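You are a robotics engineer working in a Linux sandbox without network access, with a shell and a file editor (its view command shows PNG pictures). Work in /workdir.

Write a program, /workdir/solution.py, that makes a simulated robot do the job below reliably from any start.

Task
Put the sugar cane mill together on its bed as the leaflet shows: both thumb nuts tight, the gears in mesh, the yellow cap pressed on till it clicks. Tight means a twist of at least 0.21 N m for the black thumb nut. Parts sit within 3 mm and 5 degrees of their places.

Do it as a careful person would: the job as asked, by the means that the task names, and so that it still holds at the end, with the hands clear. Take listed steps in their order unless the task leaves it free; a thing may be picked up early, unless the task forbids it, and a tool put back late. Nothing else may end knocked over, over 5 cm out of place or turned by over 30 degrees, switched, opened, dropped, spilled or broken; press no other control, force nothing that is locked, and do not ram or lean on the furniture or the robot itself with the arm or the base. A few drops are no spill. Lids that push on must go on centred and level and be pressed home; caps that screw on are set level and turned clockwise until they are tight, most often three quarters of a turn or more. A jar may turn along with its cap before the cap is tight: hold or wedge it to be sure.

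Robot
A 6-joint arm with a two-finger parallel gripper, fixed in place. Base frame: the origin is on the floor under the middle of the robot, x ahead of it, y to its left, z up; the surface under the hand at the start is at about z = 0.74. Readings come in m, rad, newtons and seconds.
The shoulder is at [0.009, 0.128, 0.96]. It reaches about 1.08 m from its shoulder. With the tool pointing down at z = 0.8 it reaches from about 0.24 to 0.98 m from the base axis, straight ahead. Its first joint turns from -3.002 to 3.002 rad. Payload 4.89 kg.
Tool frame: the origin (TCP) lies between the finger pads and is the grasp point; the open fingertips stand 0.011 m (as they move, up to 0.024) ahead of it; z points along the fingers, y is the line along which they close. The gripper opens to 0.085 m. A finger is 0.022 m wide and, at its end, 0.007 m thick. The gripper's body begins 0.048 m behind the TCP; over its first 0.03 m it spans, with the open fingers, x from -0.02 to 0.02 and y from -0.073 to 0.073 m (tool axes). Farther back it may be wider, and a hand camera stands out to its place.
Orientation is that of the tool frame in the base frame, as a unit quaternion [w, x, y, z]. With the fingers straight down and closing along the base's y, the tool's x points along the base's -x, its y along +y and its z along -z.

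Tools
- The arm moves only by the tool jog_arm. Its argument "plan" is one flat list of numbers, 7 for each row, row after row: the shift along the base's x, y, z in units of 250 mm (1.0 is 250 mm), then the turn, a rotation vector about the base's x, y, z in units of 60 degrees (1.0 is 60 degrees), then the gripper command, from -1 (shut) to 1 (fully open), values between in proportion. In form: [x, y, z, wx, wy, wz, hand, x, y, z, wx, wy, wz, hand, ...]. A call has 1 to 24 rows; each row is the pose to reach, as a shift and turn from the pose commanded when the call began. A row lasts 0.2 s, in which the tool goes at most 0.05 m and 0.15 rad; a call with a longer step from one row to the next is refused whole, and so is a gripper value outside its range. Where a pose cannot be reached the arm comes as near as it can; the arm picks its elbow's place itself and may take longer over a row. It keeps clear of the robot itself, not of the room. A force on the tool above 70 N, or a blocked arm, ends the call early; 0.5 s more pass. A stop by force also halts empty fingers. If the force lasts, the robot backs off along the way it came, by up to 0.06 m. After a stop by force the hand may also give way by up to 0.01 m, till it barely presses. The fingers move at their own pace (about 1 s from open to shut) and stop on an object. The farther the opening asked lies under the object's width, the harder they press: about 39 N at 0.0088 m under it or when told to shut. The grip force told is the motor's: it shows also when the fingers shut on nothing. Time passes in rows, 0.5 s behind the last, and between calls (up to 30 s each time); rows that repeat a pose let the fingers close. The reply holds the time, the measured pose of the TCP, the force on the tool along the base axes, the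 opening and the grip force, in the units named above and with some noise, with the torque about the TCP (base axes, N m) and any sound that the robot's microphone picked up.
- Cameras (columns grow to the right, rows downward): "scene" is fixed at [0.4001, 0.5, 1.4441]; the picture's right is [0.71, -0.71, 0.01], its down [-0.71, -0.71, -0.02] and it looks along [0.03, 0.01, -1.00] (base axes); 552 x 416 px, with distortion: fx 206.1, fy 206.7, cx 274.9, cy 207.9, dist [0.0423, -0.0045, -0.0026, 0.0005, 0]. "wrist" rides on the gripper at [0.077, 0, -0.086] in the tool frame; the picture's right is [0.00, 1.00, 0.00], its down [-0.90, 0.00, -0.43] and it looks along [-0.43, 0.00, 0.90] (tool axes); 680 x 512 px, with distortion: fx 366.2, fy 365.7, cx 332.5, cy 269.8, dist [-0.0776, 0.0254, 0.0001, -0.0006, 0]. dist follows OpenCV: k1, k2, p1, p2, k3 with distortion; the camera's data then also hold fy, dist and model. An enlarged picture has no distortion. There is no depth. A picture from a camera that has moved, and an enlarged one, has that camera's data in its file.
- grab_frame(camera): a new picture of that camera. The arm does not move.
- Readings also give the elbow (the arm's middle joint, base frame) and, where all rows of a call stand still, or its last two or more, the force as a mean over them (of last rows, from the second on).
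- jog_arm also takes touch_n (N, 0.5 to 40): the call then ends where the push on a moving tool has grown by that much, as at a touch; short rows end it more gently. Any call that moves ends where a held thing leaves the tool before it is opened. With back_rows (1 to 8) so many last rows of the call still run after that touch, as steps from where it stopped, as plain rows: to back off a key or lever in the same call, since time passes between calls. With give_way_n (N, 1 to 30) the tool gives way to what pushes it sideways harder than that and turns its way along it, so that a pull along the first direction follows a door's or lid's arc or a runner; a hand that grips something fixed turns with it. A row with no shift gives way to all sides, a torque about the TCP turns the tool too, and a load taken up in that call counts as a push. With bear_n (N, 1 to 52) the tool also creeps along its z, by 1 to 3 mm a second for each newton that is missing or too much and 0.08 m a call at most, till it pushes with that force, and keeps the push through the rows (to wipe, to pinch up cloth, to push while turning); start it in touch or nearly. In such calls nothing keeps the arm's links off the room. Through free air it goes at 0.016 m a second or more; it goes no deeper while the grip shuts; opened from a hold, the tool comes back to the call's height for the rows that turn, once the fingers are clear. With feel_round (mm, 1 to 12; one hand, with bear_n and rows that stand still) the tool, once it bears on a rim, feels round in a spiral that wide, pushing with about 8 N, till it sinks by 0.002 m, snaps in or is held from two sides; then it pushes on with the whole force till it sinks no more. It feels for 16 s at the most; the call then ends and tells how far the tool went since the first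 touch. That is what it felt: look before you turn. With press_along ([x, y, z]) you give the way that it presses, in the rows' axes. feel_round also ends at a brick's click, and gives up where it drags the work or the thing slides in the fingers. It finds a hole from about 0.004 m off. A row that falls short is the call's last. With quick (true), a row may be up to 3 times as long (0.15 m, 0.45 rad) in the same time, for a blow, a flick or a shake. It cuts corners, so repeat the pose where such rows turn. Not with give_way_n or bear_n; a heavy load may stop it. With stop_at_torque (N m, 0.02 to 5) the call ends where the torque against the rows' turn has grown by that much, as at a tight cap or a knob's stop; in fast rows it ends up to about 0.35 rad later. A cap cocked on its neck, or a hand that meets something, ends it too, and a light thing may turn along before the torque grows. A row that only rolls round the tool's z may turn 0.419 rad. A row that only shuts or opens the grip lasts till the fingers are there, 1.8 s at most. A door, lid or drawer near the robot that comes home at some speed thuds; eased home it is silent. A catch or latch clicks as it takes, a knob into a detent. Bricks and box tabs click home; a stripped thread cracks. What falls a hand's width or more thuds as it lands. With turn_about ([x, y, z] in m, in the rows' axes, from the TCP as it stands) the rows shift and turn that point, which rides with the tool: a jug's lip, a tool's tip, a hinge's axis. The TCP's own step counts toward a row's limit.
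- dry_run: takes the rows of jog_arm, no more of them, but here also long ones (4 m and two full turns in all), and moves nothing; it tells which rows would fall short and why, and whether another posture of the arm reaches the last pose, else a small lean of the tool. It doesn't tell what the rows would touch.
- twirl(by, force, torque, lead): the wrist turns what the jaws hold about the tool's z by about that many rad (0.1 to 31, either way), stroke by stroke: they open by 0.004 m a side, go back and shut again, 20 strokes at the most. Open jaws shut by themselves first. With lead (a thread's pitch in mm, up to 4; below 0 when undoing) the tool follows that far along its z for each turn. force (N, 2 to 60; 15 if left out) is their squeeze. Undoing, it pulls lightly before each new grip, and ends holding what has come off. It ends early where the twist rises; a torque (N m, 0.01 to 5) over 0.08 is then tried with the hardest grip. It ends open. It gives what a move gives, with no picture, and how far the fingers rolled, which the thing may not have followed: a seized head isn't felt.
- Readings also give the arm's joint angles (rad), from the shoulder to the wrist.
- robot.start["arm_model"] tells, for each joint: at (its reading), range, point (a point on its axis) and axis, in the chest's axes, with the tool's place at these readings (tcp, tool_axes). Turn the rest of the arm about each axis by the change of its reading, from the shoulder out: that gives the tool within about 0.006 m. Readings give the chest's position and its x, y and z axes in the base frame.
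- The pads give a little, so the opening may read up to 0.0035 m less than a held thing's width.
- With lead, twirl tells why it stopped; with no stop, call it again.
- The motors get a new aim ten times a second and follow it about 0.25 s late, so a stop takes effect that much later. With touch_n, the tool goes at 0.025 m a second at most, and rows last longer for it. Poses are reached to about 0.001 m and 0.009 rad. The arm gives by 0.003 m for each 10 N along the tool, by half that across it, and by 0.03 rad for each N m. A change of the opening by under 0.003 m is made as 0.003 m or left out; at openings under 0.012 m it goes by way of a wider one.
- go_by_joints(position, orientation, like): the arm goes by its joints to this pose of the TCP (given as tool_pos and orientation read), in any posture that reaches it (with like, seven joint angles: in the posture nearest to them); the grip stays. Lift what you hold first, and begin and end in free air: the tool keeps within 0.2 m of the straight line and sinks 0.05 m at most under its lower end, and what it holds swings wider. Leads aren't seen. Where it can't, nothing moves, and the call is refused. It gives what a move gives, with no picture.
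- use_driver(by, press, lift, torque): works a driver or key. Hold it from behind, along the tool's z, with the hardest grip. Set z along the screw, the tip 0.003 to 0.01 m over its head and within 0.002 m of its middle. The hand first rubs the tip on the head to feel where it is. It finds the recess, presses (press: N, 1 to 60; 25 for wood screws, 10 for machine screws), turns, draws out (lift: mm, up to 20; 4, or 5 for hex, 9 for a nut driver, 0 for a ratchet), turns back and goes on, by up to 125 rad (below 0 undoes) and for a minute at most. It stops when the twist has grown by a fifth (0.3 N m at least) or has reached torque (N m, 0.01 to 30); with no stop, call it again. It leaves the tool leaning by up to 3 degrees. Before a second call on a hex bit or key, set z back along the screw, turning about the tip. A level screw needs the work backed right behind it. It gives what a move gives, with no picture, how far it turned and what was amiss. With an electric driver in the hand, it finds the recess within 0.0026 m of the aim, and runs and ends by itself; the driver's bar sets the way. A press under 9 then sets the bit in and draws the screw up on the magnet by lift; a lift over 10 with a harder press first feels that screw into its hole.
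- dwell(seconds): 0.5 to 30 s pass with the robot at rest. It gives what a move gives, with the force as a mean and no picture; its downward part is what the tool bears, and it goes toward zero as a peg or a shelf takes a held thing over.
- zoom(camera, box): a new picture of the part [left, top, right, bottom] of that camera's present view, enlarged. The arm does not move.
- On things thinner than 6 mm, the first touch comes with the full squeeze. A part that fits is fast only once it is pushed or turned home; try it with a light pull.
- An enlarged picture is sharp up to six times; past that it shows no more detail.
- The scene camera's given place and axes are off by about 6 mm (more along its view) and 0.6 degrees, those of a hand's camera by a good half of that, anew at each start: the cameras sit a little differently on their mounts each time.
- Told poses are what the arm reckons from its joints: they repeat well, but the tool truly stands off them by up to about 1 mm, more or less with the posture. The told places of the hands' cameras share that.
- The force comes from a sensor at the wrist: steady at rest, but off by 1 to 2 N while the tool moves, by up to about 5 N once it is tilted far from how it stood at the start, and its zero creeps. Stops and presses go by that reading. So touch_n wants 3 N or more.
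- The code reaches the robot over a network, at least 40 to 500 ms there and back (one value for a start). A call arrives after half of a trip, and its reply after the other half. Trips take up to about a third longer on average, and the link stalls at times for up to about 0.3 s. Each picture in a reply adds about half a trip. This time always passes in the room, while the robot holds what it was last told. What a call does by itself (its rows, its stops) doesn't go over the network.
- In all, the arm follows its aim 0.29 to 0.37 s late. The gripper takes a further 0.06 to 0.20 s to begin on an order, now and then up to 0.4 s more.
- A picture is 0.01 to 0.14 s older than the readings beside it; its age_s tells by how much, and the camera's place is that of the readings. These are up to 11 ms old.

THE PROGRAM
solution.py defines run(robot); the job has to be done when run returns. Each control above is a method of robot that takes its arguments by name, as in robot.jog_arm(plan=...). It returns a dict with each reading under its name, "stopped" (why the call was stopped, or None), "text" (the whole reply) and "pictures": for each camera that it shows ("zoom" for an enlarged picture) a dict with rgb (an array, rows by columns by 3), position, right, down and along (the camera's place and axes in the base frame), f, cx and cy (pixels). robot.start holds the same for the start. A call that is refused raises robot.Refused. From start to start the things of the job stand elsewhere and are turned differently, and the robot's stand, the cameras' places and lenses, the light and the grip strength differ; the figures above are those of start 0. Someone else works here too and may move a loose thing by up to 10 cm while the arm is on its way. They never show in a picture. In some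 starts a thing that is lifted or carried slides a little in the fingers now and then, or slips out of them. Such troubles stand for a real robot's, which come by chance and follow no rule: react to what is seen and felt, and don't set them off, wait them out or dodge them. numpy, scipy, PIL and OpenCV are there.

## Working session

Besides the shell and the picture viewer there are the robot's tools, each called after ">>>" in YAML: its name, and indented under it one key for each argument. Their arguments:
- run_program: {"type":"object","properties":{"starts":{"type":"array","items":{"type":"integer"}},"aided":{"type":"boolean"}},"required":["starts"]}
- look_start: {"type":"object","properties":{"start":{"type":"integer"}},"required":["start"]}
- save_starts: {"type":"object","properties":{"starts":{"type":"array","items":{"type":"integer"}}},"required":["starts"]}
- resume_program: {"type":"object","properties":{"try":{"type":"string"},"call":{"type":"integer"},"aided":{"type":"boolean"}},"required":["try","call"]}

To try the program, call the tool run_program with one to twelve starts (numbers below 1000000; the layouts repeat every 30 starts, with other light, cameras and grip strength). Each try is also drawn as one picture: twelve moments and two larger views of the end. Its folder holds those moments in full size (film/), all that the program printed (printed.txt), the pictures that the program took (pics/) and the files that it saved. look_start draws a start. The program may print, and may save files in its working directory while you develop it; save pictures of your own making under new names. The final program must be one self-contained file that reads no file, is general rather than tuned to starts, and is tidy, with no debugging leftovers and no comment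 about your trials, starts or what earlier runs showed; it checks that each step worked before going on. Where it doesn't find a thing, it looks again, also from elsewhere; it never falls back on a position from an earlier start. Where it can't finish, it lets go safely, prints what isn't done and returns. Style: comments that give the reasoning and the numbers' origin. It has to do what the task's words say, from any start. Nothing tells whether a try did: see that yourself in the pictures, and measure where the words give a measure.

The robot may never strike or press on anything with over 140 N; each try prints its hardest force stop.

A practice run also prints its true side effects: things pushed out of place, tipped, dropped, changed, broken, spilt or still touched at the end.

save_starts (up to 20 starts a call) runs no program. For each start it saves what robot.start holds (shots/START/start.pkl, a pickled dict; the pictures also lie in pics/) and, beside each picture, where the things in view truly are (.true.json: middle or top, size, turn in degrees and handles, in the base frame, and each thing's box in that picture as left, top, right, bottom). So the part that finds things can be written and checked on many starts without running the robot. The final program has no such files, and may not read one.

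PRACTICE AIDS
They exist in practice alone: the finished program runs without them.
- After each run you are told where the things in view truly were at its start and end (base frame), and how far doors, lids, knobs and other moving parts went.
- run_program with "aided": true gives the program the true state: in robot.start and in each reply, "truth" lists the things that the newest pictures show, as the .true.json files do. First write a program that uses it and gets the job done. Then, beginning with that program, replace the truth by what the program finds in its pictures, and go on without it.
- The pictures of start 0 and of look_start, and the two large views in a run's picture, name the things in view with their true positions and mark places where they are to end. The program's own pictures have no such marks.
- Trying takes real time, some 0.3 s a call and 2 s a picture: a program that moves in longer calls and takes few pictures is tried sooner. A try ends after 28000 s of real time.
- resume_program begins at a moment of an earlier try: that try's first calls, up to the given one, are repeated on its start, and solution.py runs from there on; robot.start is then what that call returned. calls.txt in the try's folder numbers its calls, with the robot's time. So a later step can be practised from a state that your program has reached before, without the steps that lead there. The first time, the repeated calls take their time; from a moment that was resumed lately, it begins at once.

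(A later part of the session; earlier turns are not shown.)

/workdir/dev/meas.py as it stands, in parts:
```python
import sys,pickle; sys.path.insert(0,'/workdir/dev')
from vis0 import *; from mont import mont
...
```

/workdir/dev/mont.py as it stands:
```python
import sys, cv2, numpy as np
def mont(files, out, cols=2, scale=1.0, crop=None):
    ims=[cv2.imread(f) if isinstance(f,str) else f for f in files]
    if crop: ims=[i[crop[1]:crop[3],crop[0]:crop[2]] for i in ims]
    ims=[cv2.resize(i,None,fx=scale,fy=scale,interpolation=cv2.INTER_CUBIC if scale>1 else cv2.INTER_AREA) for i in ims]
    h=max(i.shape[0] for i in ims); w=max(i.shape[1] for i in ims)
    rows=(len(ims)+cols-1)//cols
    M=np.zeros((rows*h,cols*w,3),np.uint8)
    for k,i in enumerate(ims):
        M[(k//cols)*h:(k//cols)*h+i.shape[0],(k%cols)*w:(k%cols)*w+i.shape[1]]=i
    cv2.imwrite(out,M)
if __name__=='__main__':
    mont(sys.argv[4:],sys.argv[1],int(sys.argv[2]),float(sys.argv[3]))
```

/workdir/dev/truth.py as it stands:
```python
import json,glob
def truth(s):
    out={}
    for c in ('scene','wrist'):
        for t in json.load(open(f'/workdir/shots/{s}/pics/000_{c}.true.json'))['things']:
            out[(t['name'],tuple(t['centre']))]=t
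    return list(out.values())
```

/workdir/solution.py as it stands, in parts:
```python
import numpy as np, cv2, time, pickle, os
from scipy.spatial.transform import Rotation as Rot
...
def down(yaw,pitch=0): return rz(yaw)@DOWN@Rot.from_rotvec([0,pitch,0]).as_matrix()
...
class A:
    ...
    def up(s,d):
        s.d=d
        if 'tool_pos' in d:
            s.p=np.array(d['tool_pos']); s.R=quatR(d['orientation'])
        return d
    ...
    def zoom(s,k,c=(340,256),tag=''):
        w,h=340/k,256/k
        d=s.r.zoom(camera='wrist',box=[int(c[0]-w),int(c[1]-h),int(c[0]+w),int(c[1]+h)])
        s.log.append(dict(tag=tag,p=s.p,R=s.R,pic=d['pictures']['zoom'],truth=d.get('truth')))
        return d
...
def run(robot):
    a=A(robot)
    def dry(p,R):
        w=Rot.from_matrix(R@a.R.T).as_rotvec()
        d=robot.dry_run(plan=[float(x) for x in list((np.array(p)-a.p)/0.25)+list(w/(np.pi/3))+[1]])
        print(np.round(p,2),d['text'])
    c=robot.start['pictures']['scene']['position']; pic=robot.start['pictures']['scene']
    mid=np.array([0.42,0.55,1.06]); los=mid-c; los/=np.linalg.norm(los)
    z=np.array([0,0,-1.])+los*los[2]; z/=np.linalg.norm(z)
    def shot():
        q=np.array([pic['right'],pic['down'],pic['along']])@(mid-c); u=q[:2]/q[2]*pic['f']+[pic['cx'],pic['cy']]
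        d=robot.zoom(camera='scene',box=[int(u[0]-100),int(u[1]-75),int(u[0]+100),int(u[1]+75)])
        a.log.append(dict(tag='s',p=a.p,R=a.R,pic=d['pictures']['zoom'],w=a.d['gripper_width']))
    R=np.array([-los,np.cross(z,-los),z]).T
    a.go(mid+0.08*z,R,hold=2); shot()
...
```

View /tmp/m.png

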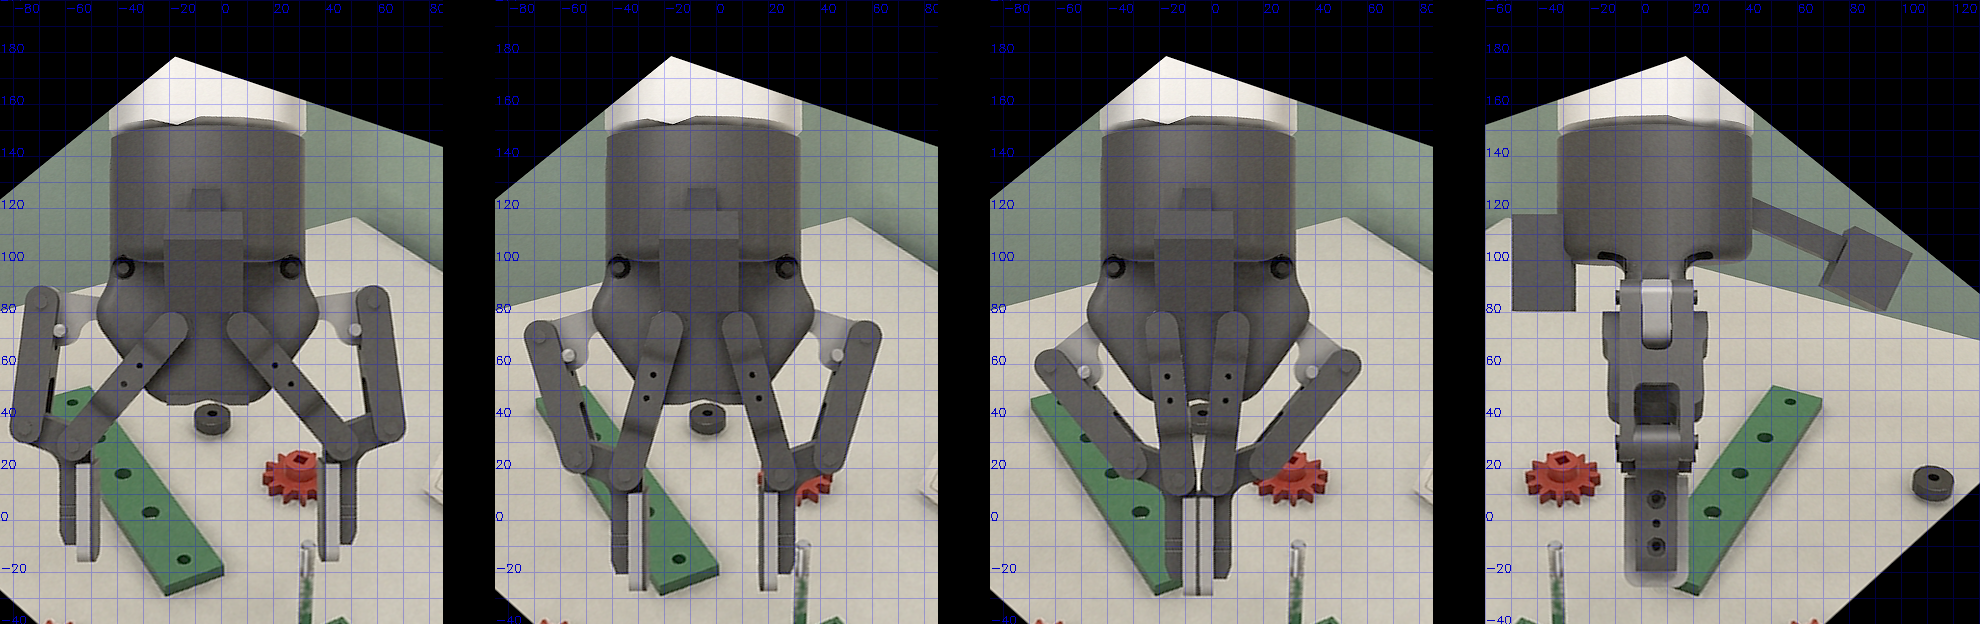

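```bash
cd /workdir
cat > src/10_geometry.py <<'E'
"""Put the sugar cane mill together as its leaflet shows.

The hand camera is calibrated on the bed and the fingers, and the table is surveyed. Then
each part in turn is looked at, taken with a grasp that clears its neighbours, measured in
the fingers, lowered onto its place by feel, let go and looked at again.

Lengths are in metres and angles in radians, except in the tables of shapes (millimetres).
A pose is a 4 x 4 matrix. The parts' sizes were measured in close-up pictures.
"""
import itertools

import cv2
import numpy as np

MM = 0.001
DEG = np.pi / 180
UP = np.array([0.0, 0.0, 1.0])


class Setback(Exception):
    """A step did not work; looking again and repeating it may."""


class GiveUp(Exception):
    """The job cannot be finished."""


# ---------------------------------------------------------------------------- poses

def frame(axes=np.eye(3), origin=(0, 0, 0)):
    pose = np.eye(4)
    pose[:3, :3], pose[:3, 3] = axes, origin
    return pose


def shift(x=0.0, y=0.0, z=0.0):
    return frame(origin=(x, y, z))


def turn(x=0.0, y=0.0, z=0.0):
    """The pose that is turned by this rotation vector."""
    return frame(Rotation.from_rotvec([x, y, z]).as_matrix())


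def twist(six):
    return shift(*six[:3]) @ turn(*six[3:6])


def inverse(pose):
    return frame(pose[:3, :3].T, -pose[:3, :3].T @ pose[:3, 3])


def carry(pose, points):
    """Points given in a pose's own axes, in the axes that the pose is given in."""
    return np.asarray(points, float) @ pose[:3, :3].T + pose[:3, 3]


def turn_between(start, end):
    return Rotation.from_matrix(end[:3, :3] @ start[:3, :3].T).as_rotvec()


def swing(source, target):
    """The shortest rotation vector that turns one unit vector into another."""
    axis = np.cross(source, target)
    size = np.linalg.norm(axis)
    return axis / max(size, 1e-12) * np.arctan2(size, np.dot(source, target))


def turned(pose, rotation):
    """A pose turned about its own origin by a rotation vector in the outer axes."""
    return frame(turn(*rotation)[:3, :3] @ pose[:3, :3], pose[:3, 3])


def raised(pose, height):
    return shift(z=height) @ pose


def heading(vector):
    return np.arctan2(vector[1], vector[0])


def wrap(angle, period=2 * np.pi):
    return (angle + period / 2) % period - period / 2


def lean(axis):
    """The angle between an axis and the vertical, up or down."""
    return np.arccos(min(1.0, abs(axis[2])))


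def apart(first, second):
    return np.linalg.norm(first[:3, 3] - second[:3, 3])


def hand_down(yaw, pitch=0.0):
    """Fingers down, the camera looking towards `yaw`; a positive pitch makes it look steeper."""
    return turn(z=yaw) @ turn(y=np.pi + pitch)


# ---------------------------------------------------------------------------- shapes

def spaced(low, high, step):
    return np.linspace(low, high, int(np.ceil(abs(high - low) / step)) + 1)


def ring_edge(radius, z, x, y, step):
    """Edge samples, each a point and the edge's direction there."""
    count = int(np.clip(2 * np.pi * radius / step, 12, 72))
    angle = (np.arange(count) + 0.5) * 2 * np.pi / count
    cos, sin = np.cos(angle), np.sin(angle)
    return np.c_[x + radius * cos, y + radius * sin, z + 0 * cos, -sin, cos, 0 * cos]


def line_edge(start, end, step):
    along = np.subtract(end, start)
    length = np.linalg.norm(along)
    count = int(np.clip(length / step, 2, 30))
    share = (np.arange(count)[:, None] + 0.5) / count
    return np.c_[start + share * along, np.tile(along / length, (count, 1))]


def outline(corners):
    return list(zip(corners, corners[1:] + corners[:1]))


def box_lines(x0, x1, y0, y1, z0, z1):
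    low, high = ([(x0, y0, z), (x1, y0, z), (x1, y1, z), (x0, y1, z)] for z in (z0, z1))
    return outline(low) + outline(high) + list(zip(low, high))


class Shape:
    """A rigid thing made of upright drums and boxes, with the edges that a camera sees of it.

    drums: (radius, low, high, x, y); boxes: (x0, x1, y0, y1, z0, z1); rims: (radius, z, x, y)
    of holes; lines: pairs of points. `hull` stands in for it where room is reckoned.
    """

    def __init__(self, drums=(), boxes=(), rims=(), lines=(), hull=None, solid_edges=True):
        self.drums = np.array([(*d, 0, 0)[:5] for d in drums], float).reshape(-1, 5) * MM
        self.boxes = np.array(boxes, float).reshape(-1, 6) * MM
        self.rings = [np.array((*r, 0, 0)[:4]) * MM for r in rims]
        self.lines = [np.array(line, float) * MM for line in lines]
        self.walls = self.drums if solid_edges else []
        self.rings += [(r, z, x, y) for r, low, high, x, y in self.walls for z in (low, high)]
        if solid_edges:
            self.lines += [np.array(line) for box in self.boxes for line in box_lines(*box)]
        self.hull = hull or self
        self._skin = None

    def edges(self, eye, step):
        """Samples of the edges and drum outlines that can be seen from `eye`."""
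        found = [ring_edge(*ring, step) for ring in self.rings]
        found += [line_edge(*line, step) for line in self.lines]
        for radius, low, high, x, y in self.walls:
            away = eye[:2] - (x, y)
            if np.linalg.norm(away) > radius:
                half = np.arccos(radius / np.linalg.norm(away))
                for angle in (heading(away) - half, heading(away) + half):
                    foot = np.array([x + radius * np.cos(angle), y + radius * np.sin(angle), 0])
                    found.append(line_edge(foot + low * UP, foot + high * UP, step))
        found = np.vstack(found)
        return found[~self.hides(found[:, :3], eye)]

    def hides(self, points, eye, grown=-0.15 * MM):
        """Which points lie behind the thing; it is shrunk a little so as not to hide its own skin."""
        ray = eye - points
        ray = np.where(np.abs(ray) < 1e-9, 1e-9, ray)
        hidden = np.zeros(len(points), bool)
        for box in self.boxes:
            cuts = (box[0::2] - grown - points) / ray, (box[1::2] + grown - points) / ray
            enter, leave = np.minimum(*cuts).max(1), np.maximum(*cuts).min(1)
            hidden |= np.maximum(enter, 0) < np.minimum(leave, 1)
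        flat = (ray[:, :2] ** 2).sum(1)
        for radius, low, high, x, y in self.drums:
            off = points[:, :2] - (x, y)
            middle = -(off * ray[:, :2]).sum(1) / flat
            half = middle ** 2 - ((off ** 2).sum(1) - (radius + grown) ** 2) / flat
            half = np.sqrt(np.maximum(half, 0))
            cuts = (low - grown - points[:, 2]) / ray[:, 2], (high + grown - points[:, 2]) / ray[:, 2]
            enter = np.maximum(middle - half, np.minimum(*cuts))
            leave = np.minimum(middle + half, np.maximum(*cuts))
            hidden |= np.maximum(enter, 0) < np.minimum(leave, 1)
        return hidden

    def distance(self, points):
        """Signed distances from points to the hull."""
        nearest = np.full(len(points), np.inf)
        outs = [np.maximum(box[0::2] - points, points - box[1::2]) for box in self.hull.boxes]
        outs += [np.c_[np.hypot(points[:, 0] - x, points[:, 1] - y) - radius,
                       np.maximum(low - points[:, 2], points[:, 2] - high)]
                 for radius, low, high, x, y in self.hull.drums]
        for out in outs:
            gap = np.linalg.norm(np.maximum(out, 0), axis=1) + np.minimum(out.max(1), 0)
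            nearest = np.minimum(nearest, gap)
        return nearest

    @property
    def skin(self):
        """Points on the hull, closer together than a finger is thick unless the face is large."""
        if self._skin is None:
            clouds = []
            for box in self.hull.boxes:
                sides = [spaced(a, b, max(3.5 * MM, (b - a) / 50)) for a, b in box.reshape(3, 2)]
                grid = np.stack(np.meshgrid(*sides), -1).reshape(-1, 3)
                clouds.append(grid[(np.isclose(grid, box[0::2]) | np.isclose(grid, box[1::2])).any(1)])
            for radius, low, high, x, y in self.hull.drums:
                rings = [(radius, z) for z in spaced(low, high, 3.5 * MM)]
                rings += [(r, z) for r in spaced(0, radius, 5 * MM)[:-1] for z in (low, high)]
                clouds += [ring_edge(r, z, x, y, 3.5 * MM)[:, :3] for r, z in rings]
            self._skin = np.vstack(clouds)
        return self._skin


E
sed -i 's/^import numpy as np$/import numpy as np\nfrom scipy.spatial.transform import Rotation/' src/10_geometry.py
cat > src/20_models.py <<'E'
# ---------------------------------------------------------------------------- the mill

# The bed's axes: the origin is the middle bush hole in the bed's floor, x runs along the row
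# of holes (to the right as the leaflet draws it) and y points away from the spout.
TABLE_NOMINAL = 0.74
FLOOR_HEIGHT = 32 * MM
ROLLER_XS = (0, -50, 50)
STUD_XS = (-105, 105)
DRAIN_Y = -52
BED_RIMS = [(9.55, 0, x, 0) for x in ROLLER_XS] + [(15.6, 0, 0, DRAIN_Y)]
BED_WALLS = [(-130, 130, -80, -76, 0, 5), (-130, 130, 41, 45, 0, 5),
             (-130, -126, -80, 45, 0, 5), (126, 130, -80, 45, 0, 5)]
BED_BODY = [(-130, 130, -80, 45, -20, 0)] + BED_WALLS
STUDS = [(3.9, 0, 100, x, 0) for x in STUD_XS]
BED_HOLES = Shape(drums=STUDS, boxes=BED_WALLS, rims=BED_RIMS, solid_edges=False)
BED = Shape(drums=STUDS, boxes=BED_BODY, rims=BED_RIMS, solid_edges=False,
            lines=outline([(-130, -80, 5), (130, -80, 5), (130, 45, 5), (-130, 45, 5)]),
            hull=Shape(drums=STUDS, boxes=BED_BODY + [
                (-128, -98, -70, 37, -32, -20), (98, 128, -70, 37, -32, -20),   # feet
                (-154, -128, -13, 13, -32, -24), (128, 154, -13, 13, -32, -24),  # bolted tabs
                (-5, 5, -101, -80, -20, -7)]))                                   # spout


# ---------------------------------------------------------------------------- the hand

# Where the hand camera is meant to sit in the tool's axes: right, down, along and place.
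CAMERA_TILT = 25.5 * DEG
MOUNT = shift(0.077, 0, -0.086) @ turn(y=-CAMERA_TILT) @ turn(z=np.pi / 2)
FULL_OPENING = 0.085


def fingertip(opening):
    """How far the tips stand ahead of the TCP: 11 mm when open, then on the arc of a 57 mm link."""
    return (np.sqrt(57.2 ** 2 - (opening / MM / 2 - 5.3) ** 2) - 32.3) * MM


def hand_shape(opening):
    """The gripper, its camera and the wrist in the tool's axes, as seen from the side."""
    pad, tip = opening / MM / 2, fingertip(opening) / MM
    finger = [(-11, 11, pad, pad + 7, tip - 38, tip),
              (-8, 8, pad + 7, pad + 13, tip - 38, tip - 6),
              (-19.5, 19.5, pad + 1, pad + 16, tip - 52, tip - 37),
              (-14, 14, pad + 16, pad + 34, tip - 60, tip - 42),
              (-14, 14, pad + 20, max(50, pad + 34), tip - 72, tip - 55),
              (-19.5, 19.5, max(pad - 12, 3), pad + 12, tip - 68, tip - 50)]
    other = [(x0, x1, -y1, -y0, z0, z1) for x0, x1, y0, y1, z0, z1 in finger]
    body = [(-19.5, 19.5, -30, 30, -100, -48), (-19.5, 19.5, -72, 72, -98, tip - 68),
            (-56, -30, -14, 14, -123, -83), (30, 70, -8, 8, -128, -102), (62, 99, -15, 15, -117, -81)]
    return Shape(boxes=finger + other + body, drums=[(39, -190, -99), (60, -300, -190)], solid_edges=False)


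E
cat > src/30_vision.py <<'E'
# ---------------------------------------------------------------------------- pictures

class View:
    """One undistorted picture and the pose of the camera that took it."""

    def __init__(self, picture, mount_error=np.eye(4), opening=None):
        axes = np.array([picture["right"], picture["down"], picture["along"]]).T
        self.told = frame(Rotation.from_matrix(axes).as_matrix(), picture["position"])
        self.pose = self.told @ mount_error
        self.tool = self.told @ inverse(MOUNT)
        self.focal = picture["f"]
        self.centre = np.array([picture["cx"], picture["cy"]])
        self.rgb = np.asarray(picture["rgb"])
        self.size = np.array(self.rgb.shape[1::-1])
        self.hand = [] if opening is None else [(hand_shape(opening), self.tool)]
        self._cache = {}

    def cached(self, key, make):
        if key not in self._cache:
            self._cache[key] = make()
        return self._cache[key]

    def project(self, seen):
        """Pixels of points given in the camera's axes."""
        return seen[..., :2] / np.maximum(seen[..., 2:], 1e-3) * self.focal + self.centre

    def pixels(self, points):
        return self.project(carry(inverse(self.pose), points))

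    def inside(self, pixels):
        return ((pixels > 2) & (pixels < self.size - 3)).all(-1)

    def on_plane(self, pixels, height):
        """Where the rays through these pixels meet the level plane at this height."""
        flat = (np.asarray(pixels, float) - self.centre) / self.focal
        rays = np.concatenate([flat, np.ones_like(flat[..., :1])], -1) @ self.pose[:3, :3].T
        return self.pose[:3, 3] + rays * (height - self.pose[2, 3]) / np.minimum(rays[..., 2:], -1e-3)

    def pixel_size(self, point):
        return np.linalg.norm(point - self.pose[:3, 3]) / self.focal

    @property
    def tones(self):
        """Logarithmic colour, so that an edge counts the same in shade as in light."""
        return self.cached("tones", lambda: cv2.GaussianBlur(np.log(self.rgb + np.float32(25)), (0, 0), 0.8))

    def edge_field(self, blur):
        """Twice the edge normal's angle as (cos, sin), shrunk where the edge is no more than grain."""
        def make():
            gx, gy = (cv2.Sobel(self.tones, -1, *order) / 8 for order in ((1, 0), (0, 1)))
            xx, yy, xy = (cv2.GaussianBlur(p.sum(2), (0, 0), blur) for p in (gx * gx, gy * gy, gx * gy))
            return np.dstack([xx - yy, 2 * xy]) / (xx + yy + 3 * np.median(xx + yy))[..., None]
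        return self.cached(blur, make)

    def edges(self, shape, pose, blockers=(), spacing=5):
        """A shape's edge samples that this picture can show, about `spacing` pixels apart."""
        eye = self.pose[:3, 3]
        edges = shape.edges(carry(inverse(pose), eye), spacing * self.pixel_size(pose[:3, 3]))
        points = carry(pose, edges[:, :3])
        free = self.inside(self.pixels(points))
        for other, where in [*self.hand, *blockers]:
            back = inverse(where)
            free &= ~other.hides(carry(back, points), carry(back, eye), 0.3 * MM)
        return edges[free]

    def trace(self, edges, pose, offsets=np.zeros(3)):
        """Pixels and picture normals of edge samples at a pose in the camera's axes."""
        points = carry(pose, edges[:, :3]) + offsets
        pixels = self.project(points)
        along = self.project(points + 1e-5 * edges[:, 3:] @ pose[:3, :3].T) - pixels
        return pixels, along[..., ::-1] * (1, -1) / (np.linalg.norm(along, axis=-1, keepdims=True) + 1e-12)

    def agreement(self, edges, pose, offsets=np.zeros((1, 3)), blur=1.0):
        """For each offset of a pose, how well the picture's edges follow a shape's: 0 is chance, 1 is all."""
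        if len(edges) == 0:
            return np.zeros(len(offsets))
        pixels, normals = self.trace(edges, inverse(self.pose) @ pose, (offsets @ self.pose[:3, :3])[:, None])
        field = sample(self.edge_field(blur), pixels)
        nx, ny = normals[..., 0], normals[..., 1]
        return (field[..., 0] * (nx * nx - ny * ny) + field[..., 1] * 2 * nx * ny).mean(1)

    def crossings(self, pixels, normals, reach):
        """Places (pixels along each normal) and strengths of the edges that the normals cross."""
        steps = np.arange(-reach - 1, reach + 1.1, 0.5)
        line = pixels[:, None] + steps[:, None] * normals[:, None]
        beside = (normals[:, ::-1] * (1, -1))[:, None]
        profile = sum(sample(self.tones, line + k * beside, cv2.BORDER_REPLICATE) for k in (-1.5, 0, 1.5)) / 3
        slope = np.linalg.norm(profile[:, 2:] - profile[:, :-2], axis=2)
        before, here, after = slope[:, :-2], slope[:, 1:-1], slope[:, 2:]
        peak = (here > before) & (here >= after)
        fine = 0.25 * (before - after) / np.where(peak, before - 2 * here + after, -1)
        return steps[2:-2] + fine * peak, here * peak


def sample(image, pixels, border=cv2.BORDER_CONSTANT):
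    return cv2.remap(image, pixels.astype(np.float32), None, cv2.INTER_LINEAR, borderMode=border)


def fit_edges(sightings, spread, widths):
    """Fit unknowns, all zero at first, so that model edges fall on picture edges.

    sightings: (view, edge samples, function from the unknowns to the pose in the camera's axes).
    spread: how far each unknown is likely to be from zero. widths: how far, in pixels, an edge
    is looked for in each round. Every nearby picture edge pulls by its strength and nearness,
    so that a wrong neighbour loses out as the width shrinks.
    """
    sightings = [s for s in sightings if len(s[1])]
    unknowns, prior = np.zeros(len(spread)), np.diag(np.asarray(spread, float) ** -2)
    for width in widths if sightings else ():
        slopes, places, strengths = [], [], []
        for view, edges, pose_of in sightings:
            pixels, normals = view.trace(edges, pose_of(unknowns))
            moved = [view.project(carry(pose_of(unknowns + nudge), edges[:, :3]))
                     for nudge in 1e-5 * np.eye(len(spread))]
            slopes.append(((np.array(moved) - pixels) * normals).sum(2).T / 1e-5)
            place, strength = view.crossings(pixels, normals, int(2.5 * width) + 2)
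            places.append(place)
            strengths.append(strength * view.inside(pixels)[:, None])
        slopes, places, strengths = np.vstack(slopes), np.vstack(places), np.vstack(strengths)
        step = np.zeros(len(spread))
        for _ in range(8):
            miss = (places - (slopes @ step)[:, None]) / width
            pull = np.minimum(strengths, 0.3) ** 2 * np.exp(-0.5 * miss ** 2)
            # Steps in tone under 3 % a pixel are mostly grain or shading.
            pull /= pull.sum(1, keepdims=True) + 0.03 ** 2
            # Neighbouring samples err alike, so only about one in four is worth counting.
            scale = 0.25 / width ** 2
            step = np.linalg.solve(scale * (slopes.T * pull.sum(1)) @ slopes + prior,
                                   scale * slopes.T @ (pull * places).sum(1) - prior @ unknowns)
        unknowns = unknowns + step
    return unknowns


E
cat > src/40_arm.py <<'E'
# ---------------------------------------------------------------------------- the arm

ROW_SHIFT, ROW_TURN, MOST_ROWS = 0.048, 0.14, 24     # just inside what jog_arm allows
JOINTS = [0, 1, 3, 4, 5, 6]                          # the third of the seven readings is a dummy


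class Arm:
    """Moves, grips and pictures, with the latest readings."""

    def __init__(self, robot):
        self.robot = robot
        self.model = {key: np.array(value) for key, value in robot.start["arm_model"].items()}
        self.chest = frame(np.array(robot.start["chest axes"]).T, robot.start["chest position"])
        self.mount_error = np.eye(4)
        # The told places of the TCP and of the camera differ by a steady fraction of a millimetre.
        # The camera's has more digits, so the readings are brought into line with it.
        self.bias = np.zeros(3)
        self.read(robot.start)
        self.grip = 2 * min(self.opening / FULL_OPENING, 1.0) - 1
        self.frame_size = np.array(robot.start["pictures"]["wrist"]["rgb"].shape[1::-1])
        self.lens = robot.start["pictures"]["wrist"]

    def read(self, reply):
        w, x, y, z = reply["orientation"]
        self.pose = frame(Rotation.from_quat([x, y, z, w]).as_matrix(), reply["tool_pos"] + self.bias)
        self.joints = np.array(reply["joint angles"])[JOINTS]
        self.opening = reply["gripper_width"]
        self.force = np.array(reply.get("mean force", reply["force"]))
        self.reply = reply
        return reply

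    def forward(self, joints):
        """The tool's pose at these joint angles, and each joint's axis and a point on it."""
        pose, axes, points = self.chest, [], []
        for k, angle in zip(JOINTS, joints):
            point, axis = self.model["point"][k], self.model["axis"][k]
            axes.append(pose[:3, :3] @ axis)
            points.append(carry(pose, point))
            pose = pose @ shift(*point) @ turn(*axis * (angle - self.model["at"][k])) @ shift(*-point)
        return pose @ frame(self.model["tool_axes"].T, self.model["tcp"]), np.array(axes), np.array(points)

    def solve(self, target):
        """Joint angles for a pose in the start's elbow-up posture, or None if it is awkward to reach."""
        joints = self.model["at"][JOINTS].astype(float)
        home = self.forward(joints)[0]
        foot = carry(self.chest, self.model["point"][0])
        joints[0] += wrap(heading(target[:3, 3] - foot) - heading(home[:3, 3] - foot))
        joints[5] += wrap(joints[0] - self.model["at"][0] - heading(target[:3, 1]) + heading(home[:3, 1]))
        for _ in range(25):
            pose, axes, points = self.forward(joints)
            error = np.r_[target[:3, 3] - pose[:3, 3], turn_between(pose, target)]
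            if np.abs(error).max() < 1e-4:
                break
            slopes = np.c_[np.cross(axes, pose[:3, 3] - points), axes].T
            step = np.linalg.solve(slopes.T @ slopes + 1e-5 * np.eye(6), slopes.T @ error)
            joints += step / max(1.0, np.abs(step).max() / 0.5)
        else:
            return None
        joints[5] = wrap(joints[5])
        # Keep off the stretched elbow, the wrist's singular line and the roll's stops, and do not
        # fold the upper arm back to where the robot's own camera mast stands.
        easy = joints[1] > -0.25 and 0.3 < joints[2] < 2.6 and 0.4 < joints[4] < 2.74 and abs(joints[5]) < 2.85
        return joints if easy else None

    def jog(self, steps, **options):
        """Run rows, each a shift and a rotation vector from where the tool is aimed now."""
        rows = np.c_[np.array(steps) / np.repeat([0.25, 60 * DEG], 3), np.full(len(steps), self.grip)]
        return self.read(self.robot.jog_arm(plan=rows.ravel().tolist(), **options))

    def move(self, target, speed=0.2):
        """Go straight to a pose through free air, rolling the way round that the wrist allows."""
        tip = swing(self.pose[:3, 2], target[:3, 2])
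        roll = turn_between(turned(self.pose, tip), target) @ target[:3, 2]
        joints = self.solve(target)
        if joints is not None:
            expected = (joints[5] - self.joints[5]) - (joints[0] - self.joints[0])
            roll = expected + wrap(roll - expected)
        start, way = self.pose, target[:3, 3] - self.pose[:3, 3]
        # Eased rows peak at 1.5 times their mean length.
        count = int(1.5 * max(np.linalg.norm(way) / min(0.2 * speed, ROW_SHIFT),
                              np.hypot(np.linalg.norm(tip), roll) / ROW_TURN)) + 1
        share = np.arange(count + 1) / count
        poses = [shift(*way * s) @ turned(start, tip * s) @ turn(z=roll * s) for s in share ** 2 * (3 - 2 * share)]
        poses.append(poses[-1])
        for first in range(0, count + 1, MOST_ROWS):
            base = poses[first]
            reply = self.jog([np.r_[pose[:3, 3] - base[:3, 3], turn_between(base, pose)]
                              for pose in poses[first + 1:first + 1 + MOST_ROWS]])
            if reply["stopped"] or "out of reach" in reply["text"]:
                raise Setback(f"a move ended early: {reply['stopped'] or 'out of reach'}")

    def set_opening(self, opening):
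        self.grip = float(np.clip(2 * opening / FULL_OPENING - 1, -1, 1))
        self.jog(np.zeros((2, 6)))

    def picture(self, point=None, span=None):
        """An enlarged hand camera picture `span` wide round a point, or the whole view."""
        box = np.r_[0, 0, self.frame_size]
        if point is not None:
            seen = carry(inverse(self.pose @ MOUNT @ self.mount_error), point)
            middle = seen[:2] / seen[2] * self.lens["f"] + (self.lens["cx"], self.lens["cy"])
            half = self.frame_size / 2 * np.clip(span / seen[2] * self.lens["f"] / self.frame_size[0], 1 / 6, 1)
            middle = np.clip(middle, half, self.frame_size - half)
            box = np.r_[middle - half, middle + half]
        reply = self.robot.zoom(camera="wrist", box=[int(round(edge)) for edge in box])
        view = View(reply["pictures"]["zoom"], self.mount_error, self.opening)
        self.bias = self.bias + 0.3 * (view.tool[:3, 3] - self.pose[:3, 3])
        self.pose = view.tool
        return view


E
cat > dev/head.py <<'E'
# ---- dev harness ----
import pickle as _pk, time as _time, os as _os, traceback as _tb
class Rec:
    def __init__(s,robot):
        s._r=robot; s.start=robot.start; s.Refused=robot.Refused; s.n=0; s.f=open('rec.pkl','wb'); s.dump('start',{},robot.start)
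    def dump(s,name,kw,d):
        d=dict(d); 
        if d.get('pictures'): d['pictures']={k:{**v,'rgb':cv2.imencode('.png',np.asarray(v['rgb']))[1]} for k,v in d['pictures'].items()}
        _pk.dump((name,kw,d),s.f); s.f.flush()
    def __getattr__(s,name):
        fn=getattr(s._r,name)
        def call(**kw):
            d=fn(**kw); s.n+=1; s.dump(name,kw,d); s.last=d; return d
        return call
np.set_printoptions(precision=2,suppress=True,linewidth=200)
E
cat > dev/build.sh <<'E'
#!/bin/bash
# build.sh TAIL : dev build; build.sh final : the real program
cd /workdir
cat src/*.py > dev/lib.py
if [ "$1" = final ]; then cp dev/lib.py solution.py; else cat dev/lib.py dev/head.py "$@" > solution.py; fi
python3 -m py_compile solution.py
E
chmod +x dev/build.sh
cat > dev/util.py <<'E'
import sys,pickle,glob; sys.path.insert(0,'/workdir/dev')
from lib import *
from mont import mont
np.set_printoptions(precision=2,suppress=True,linewidth=200)
def load(run,pics=True):
    if not str(run).startswith('/'): run=glob.glob(f'/workdir/runs/{int(run):03d}_*')[0]
    out=[]; f=open(run+'/rec.pkl','rb')
    while True:
        try: n,kw,d=pickle.load(f)
        except EOFError: return out
        if pics and d.get('pictures'):
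            for v in d['pictures'].values(): v['rgb']=cv2.imdecode(v['rgb'],1)
        out.append((n,kw,d))
def overlay(view,items,k=1.5,gamma=0.8):
    im=cv2.resize((255*(view.rgb[...,::-1]/255.)**gamma).astype(np.uint8),None,fx=k,fy=k,interpolation=cv2.INTER_CUBIC)
    for it in items:
        E,pose=it[:2]; col=it[2] if len(it)>2 else (255,0,255)
        if isinstance(E,Shape): E=view.edges(E,pose)
        for u in view.pixels(carry(pose,E[:,:3])): cv2.circle(im,tuple(np.round(((u+.5)*k-.5)*16).astype(int).tolist()),14,col,-1,cv2.LINE_AA,4)
    return im
E
cat > src/50_find.py <<'E'
# ---------------------------------------------------------------------------- finding things

def offsets_within(reach, step):
    """Level offsets on a square grid."""
    side = spaced(-reach, reach, step)
    return np.array([(x, y, 0) for x in side for y in side])


def search(view, shape, poses, offsets, blockers=(), blur=1.5):
    """The best agreement among some poses, each tried at all the offsets, and its pose."""
    best = (-1.0, poses[0])
    for pose in poses:
        edges = view.edges(shape, pose, blockers, spacing=7)
        scores = view.agreement(edges, pose, offsets, blur) * min(1.0, len(edges) / 12)
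        if scores.max() > best[0]:
            best = (scores.max(), shift(*offsets[scores.argmax()]) @ pose)
    return best


def green_patches(view, height):
    """Poses of the green areas that are as broad as the bed, the largest first."""
    step = 4 * MM
    xs = spaced(-1.2, 1.2, step)
    grid = np.stack([*np.meshgrid(xs, xs), np.full((len(xs), len(xs)), height)], -1)
    pixels = view.pixels(grid)
    red, green, blue = np.moveaxis(sample(view.rgb, pixels).astype(float), 2, 0)
    # The bed's paint is far greener than the wall's, even under glare.
    mask = (green > 1.17 * red + 2) & (green > 1.08 * blue + 2) & (np.linalg.norm(grid[..., :2], axis=2) < 1.1)
    mask = cv2.morphologyEx(mask.astype(np.uint8), cv2.MORPH_CLOSE, np.ones((5, 5)))
    mask = cv2.morphologyEx(mask, cv2.MORPH_OPEN, cv2.getStructuringElement(cv2.MORPH_ELLIPSE, (19, 19)))
    count, labels = cv2.connectedComponents(mask)
    patches = []
    for label in range(1, count):
        points = grid[labels == label]
        area = len(points) * step ** 2
        if 0.015 < area < 0.08:
            long_side = np.linalg.eigh(np.cov(points[:, :2].T))[1][:, 1]
            patches.append((abs(np.log(area / 0.035)), shift(*points.mean(0)) @ turn(z=heading(long_side))))
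    return [pose for _, pose in sorted(patches, key=lambda patch: patch[0])]


E
cat > dev/t_bed.py <<'E'
from util import *
from truth import *
for s in range(20):
    d=pickle.load(open(f'/workdir/shots/{s}/start.pkl','rb'))
    v=View(d['pictures']['scene'])
    print(s,[(p[:2,3].round(2),round(heading(p[:3,0])/DEG)) for p in green_patches(v,0.772)])
class R: start=d
a=Arm(R); print(a.forward(a.joints)[0][:3,3],a.pose[:3,3]); print(a.solve(shift(0.4,0.4,1.05)@hand_down(0.8)),a.solve(shift(0.3701,0.5719,1.0138)@hand_down(0.8)),a.solve(shift(0.4006,0.6496,0.9944)@hand_down(2.37,.44)))
print(MOUNT)
E
dev/build.sh final; cd dev; python3 t_bed.py
```

```text
0 [(array([0.63, 0.53]), 136)]
1 [(array([0.43, 0.56]), 135)]
2 [(array([ 0.6 , -0.25]), 47), (array([-0.13,  0.37]), 80)]
3 [(array([0.54, 0.4 ]), 135)]
4 [(array([0.47, 0.68]), 135)]
5 [(array([ 0.81, -0.05]), 88)]
6 [(array([0.48, 0.53]), 135)]
7 [(array([0.5 , 0.55]), 180)]
8 [(array([0.54, 0.61]), 136)]
9 [(array([0.56, 0.58]), 127)]
10 [(array([0.54, 0.53]), 135)]
11 [(array([0.55, 0.54]), 131)]
12 [(array([ 0.68, -0.28]), 93)]
13 [(array([0.42, 0.63]), 135)]
14 [(array([ 0.82, -0.57]), -156), (array([0.54, 0.55]), 134)]
15 [(array([0.47, 0.53]), 135), (array([1.  , 0.05]), -141)]
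16 [(array([ 0.47, -0.62]), -136)]
17 [(array([0.44, 0.56]), 135)]
18 [(array([0.45, 0.54]), 136)]
19 [(array([0.43, 0.57]), 135)]
[-0.13  0.46  1.08] [-0.13  0.46  1.08]
[ 0.61  0.06  1.75  1.81  1.57 -0.19] [0.87 0.38 1.45 1.83 1.57 0.07] [ 1.04  0.69  1.04  1.62  2.   -1.3 ]
[[ 0.   -0.9  -0.43  0.08]
 [ 1.    0.    0.    0.  ]
 [ 0.   -0.43  0.9  -0.09]
 [ 0.    0.    0.    1.  ]]
```

```bash
cd /workdir; cat > dev/tail_survey.py <<'E'
def run(robot):
    robot=Rec(robot); arm=Arm(robot)
    def vantage(point,yaw,dist,pitches=(0,)):
        for pitch in pitches:
            R=hand_down(yaw,pitch); cam=R@MOUNT
            T=shift(*(point-cam[:3,3]-dist*cam[:3,2]))@R
            if arm.solve(T) is not None: return T
    cands=green_patches(View(robot.start['pictures']['scene']),0.772)
    for c in cands:
        p=c[:3,3]
        T=vantage(p,heading(p),0.40,(0.1,0,-0.2))
        if T is None: continue
        arm.move(T); v=arm.picture(p,0.5)
        c=(green_patches(v,0.772) or [c])[0]
        if c[:3,1]@p<0: c=c@turn(z=np.pi)
        s,bed=search(v,BED,[c@shift(y=0.0175)@turn(z=a*DEG) for a in np.arange(-6,6.1,1)],offsets_within(0.02,0.002))
        print('bed',round(s,2),bed[:3,3])
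        if s>0.4: break
    back=heading(bed[:3,1]); p=carry(bed,[0,-0.015,0])
    for dy,dist,pit in ((0,0.30,0),(1.5,0.30,0),(2.6,0.30,0),(-2.6,0.30,0),(-1.5,0.30,0),(0,0.36,-0.4)):
        T=vantage(p,back+dy,dist,(pit,))
        if T is None: print('skip',dy); continue
        arm.move(T); arm.picture(p,0.25)
    tcp=lambda z:carry(arm.pose,[0.011,0,z])
    arm.picture(tcp(-0.005),0.125)
    for y in (-0.13,0.12):
        for x in (-0.45,-0.15,0.15,0.45)[::1 if y<0 else -1]:
            p=carry(bed,[x,y,-0.032])
            T=vantage(p,back-x*0.6,0.46,(0.15,0.3,0.44,0,-0.15,-0.3))
            if T is None: print('skip',x,y); continue
            arm.move(T); arm.picture(p,0.62)
    T=shift(*carry(bed,[0.05,-0.04,0.2]))@hand_down(back)
    arm.move(T); arm.picture(tcp(-0.005),0.125)
    for w in (0.055,0.03,0.012,0):
        arm.set_opening(w); arm.picture(tcp(-0.005),0.125)
    arm.move(raised(T,-0.165)); arm.picture()
    d=arm.jog([[0,0,-0.002*k,0,0,0] for k in range(1,12)],touch_n=3); print(d['stopped'],arm.pose[2,3]*1e3,arm.force)
    arm.read(robot.dwell(seconds=0.5)); print(arm.pose[2,3]*1e3,arm.force)
    for k in range(3):
        arm.jog([[0,0,-0.001,0,0,0]]*3); print(arm.pose[2,3]*1e3,arm.force)
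    arm.picture()
    arm.move(T)
E
dev/build.sh dev/tail_survey.py
```

```text
(no output)
```

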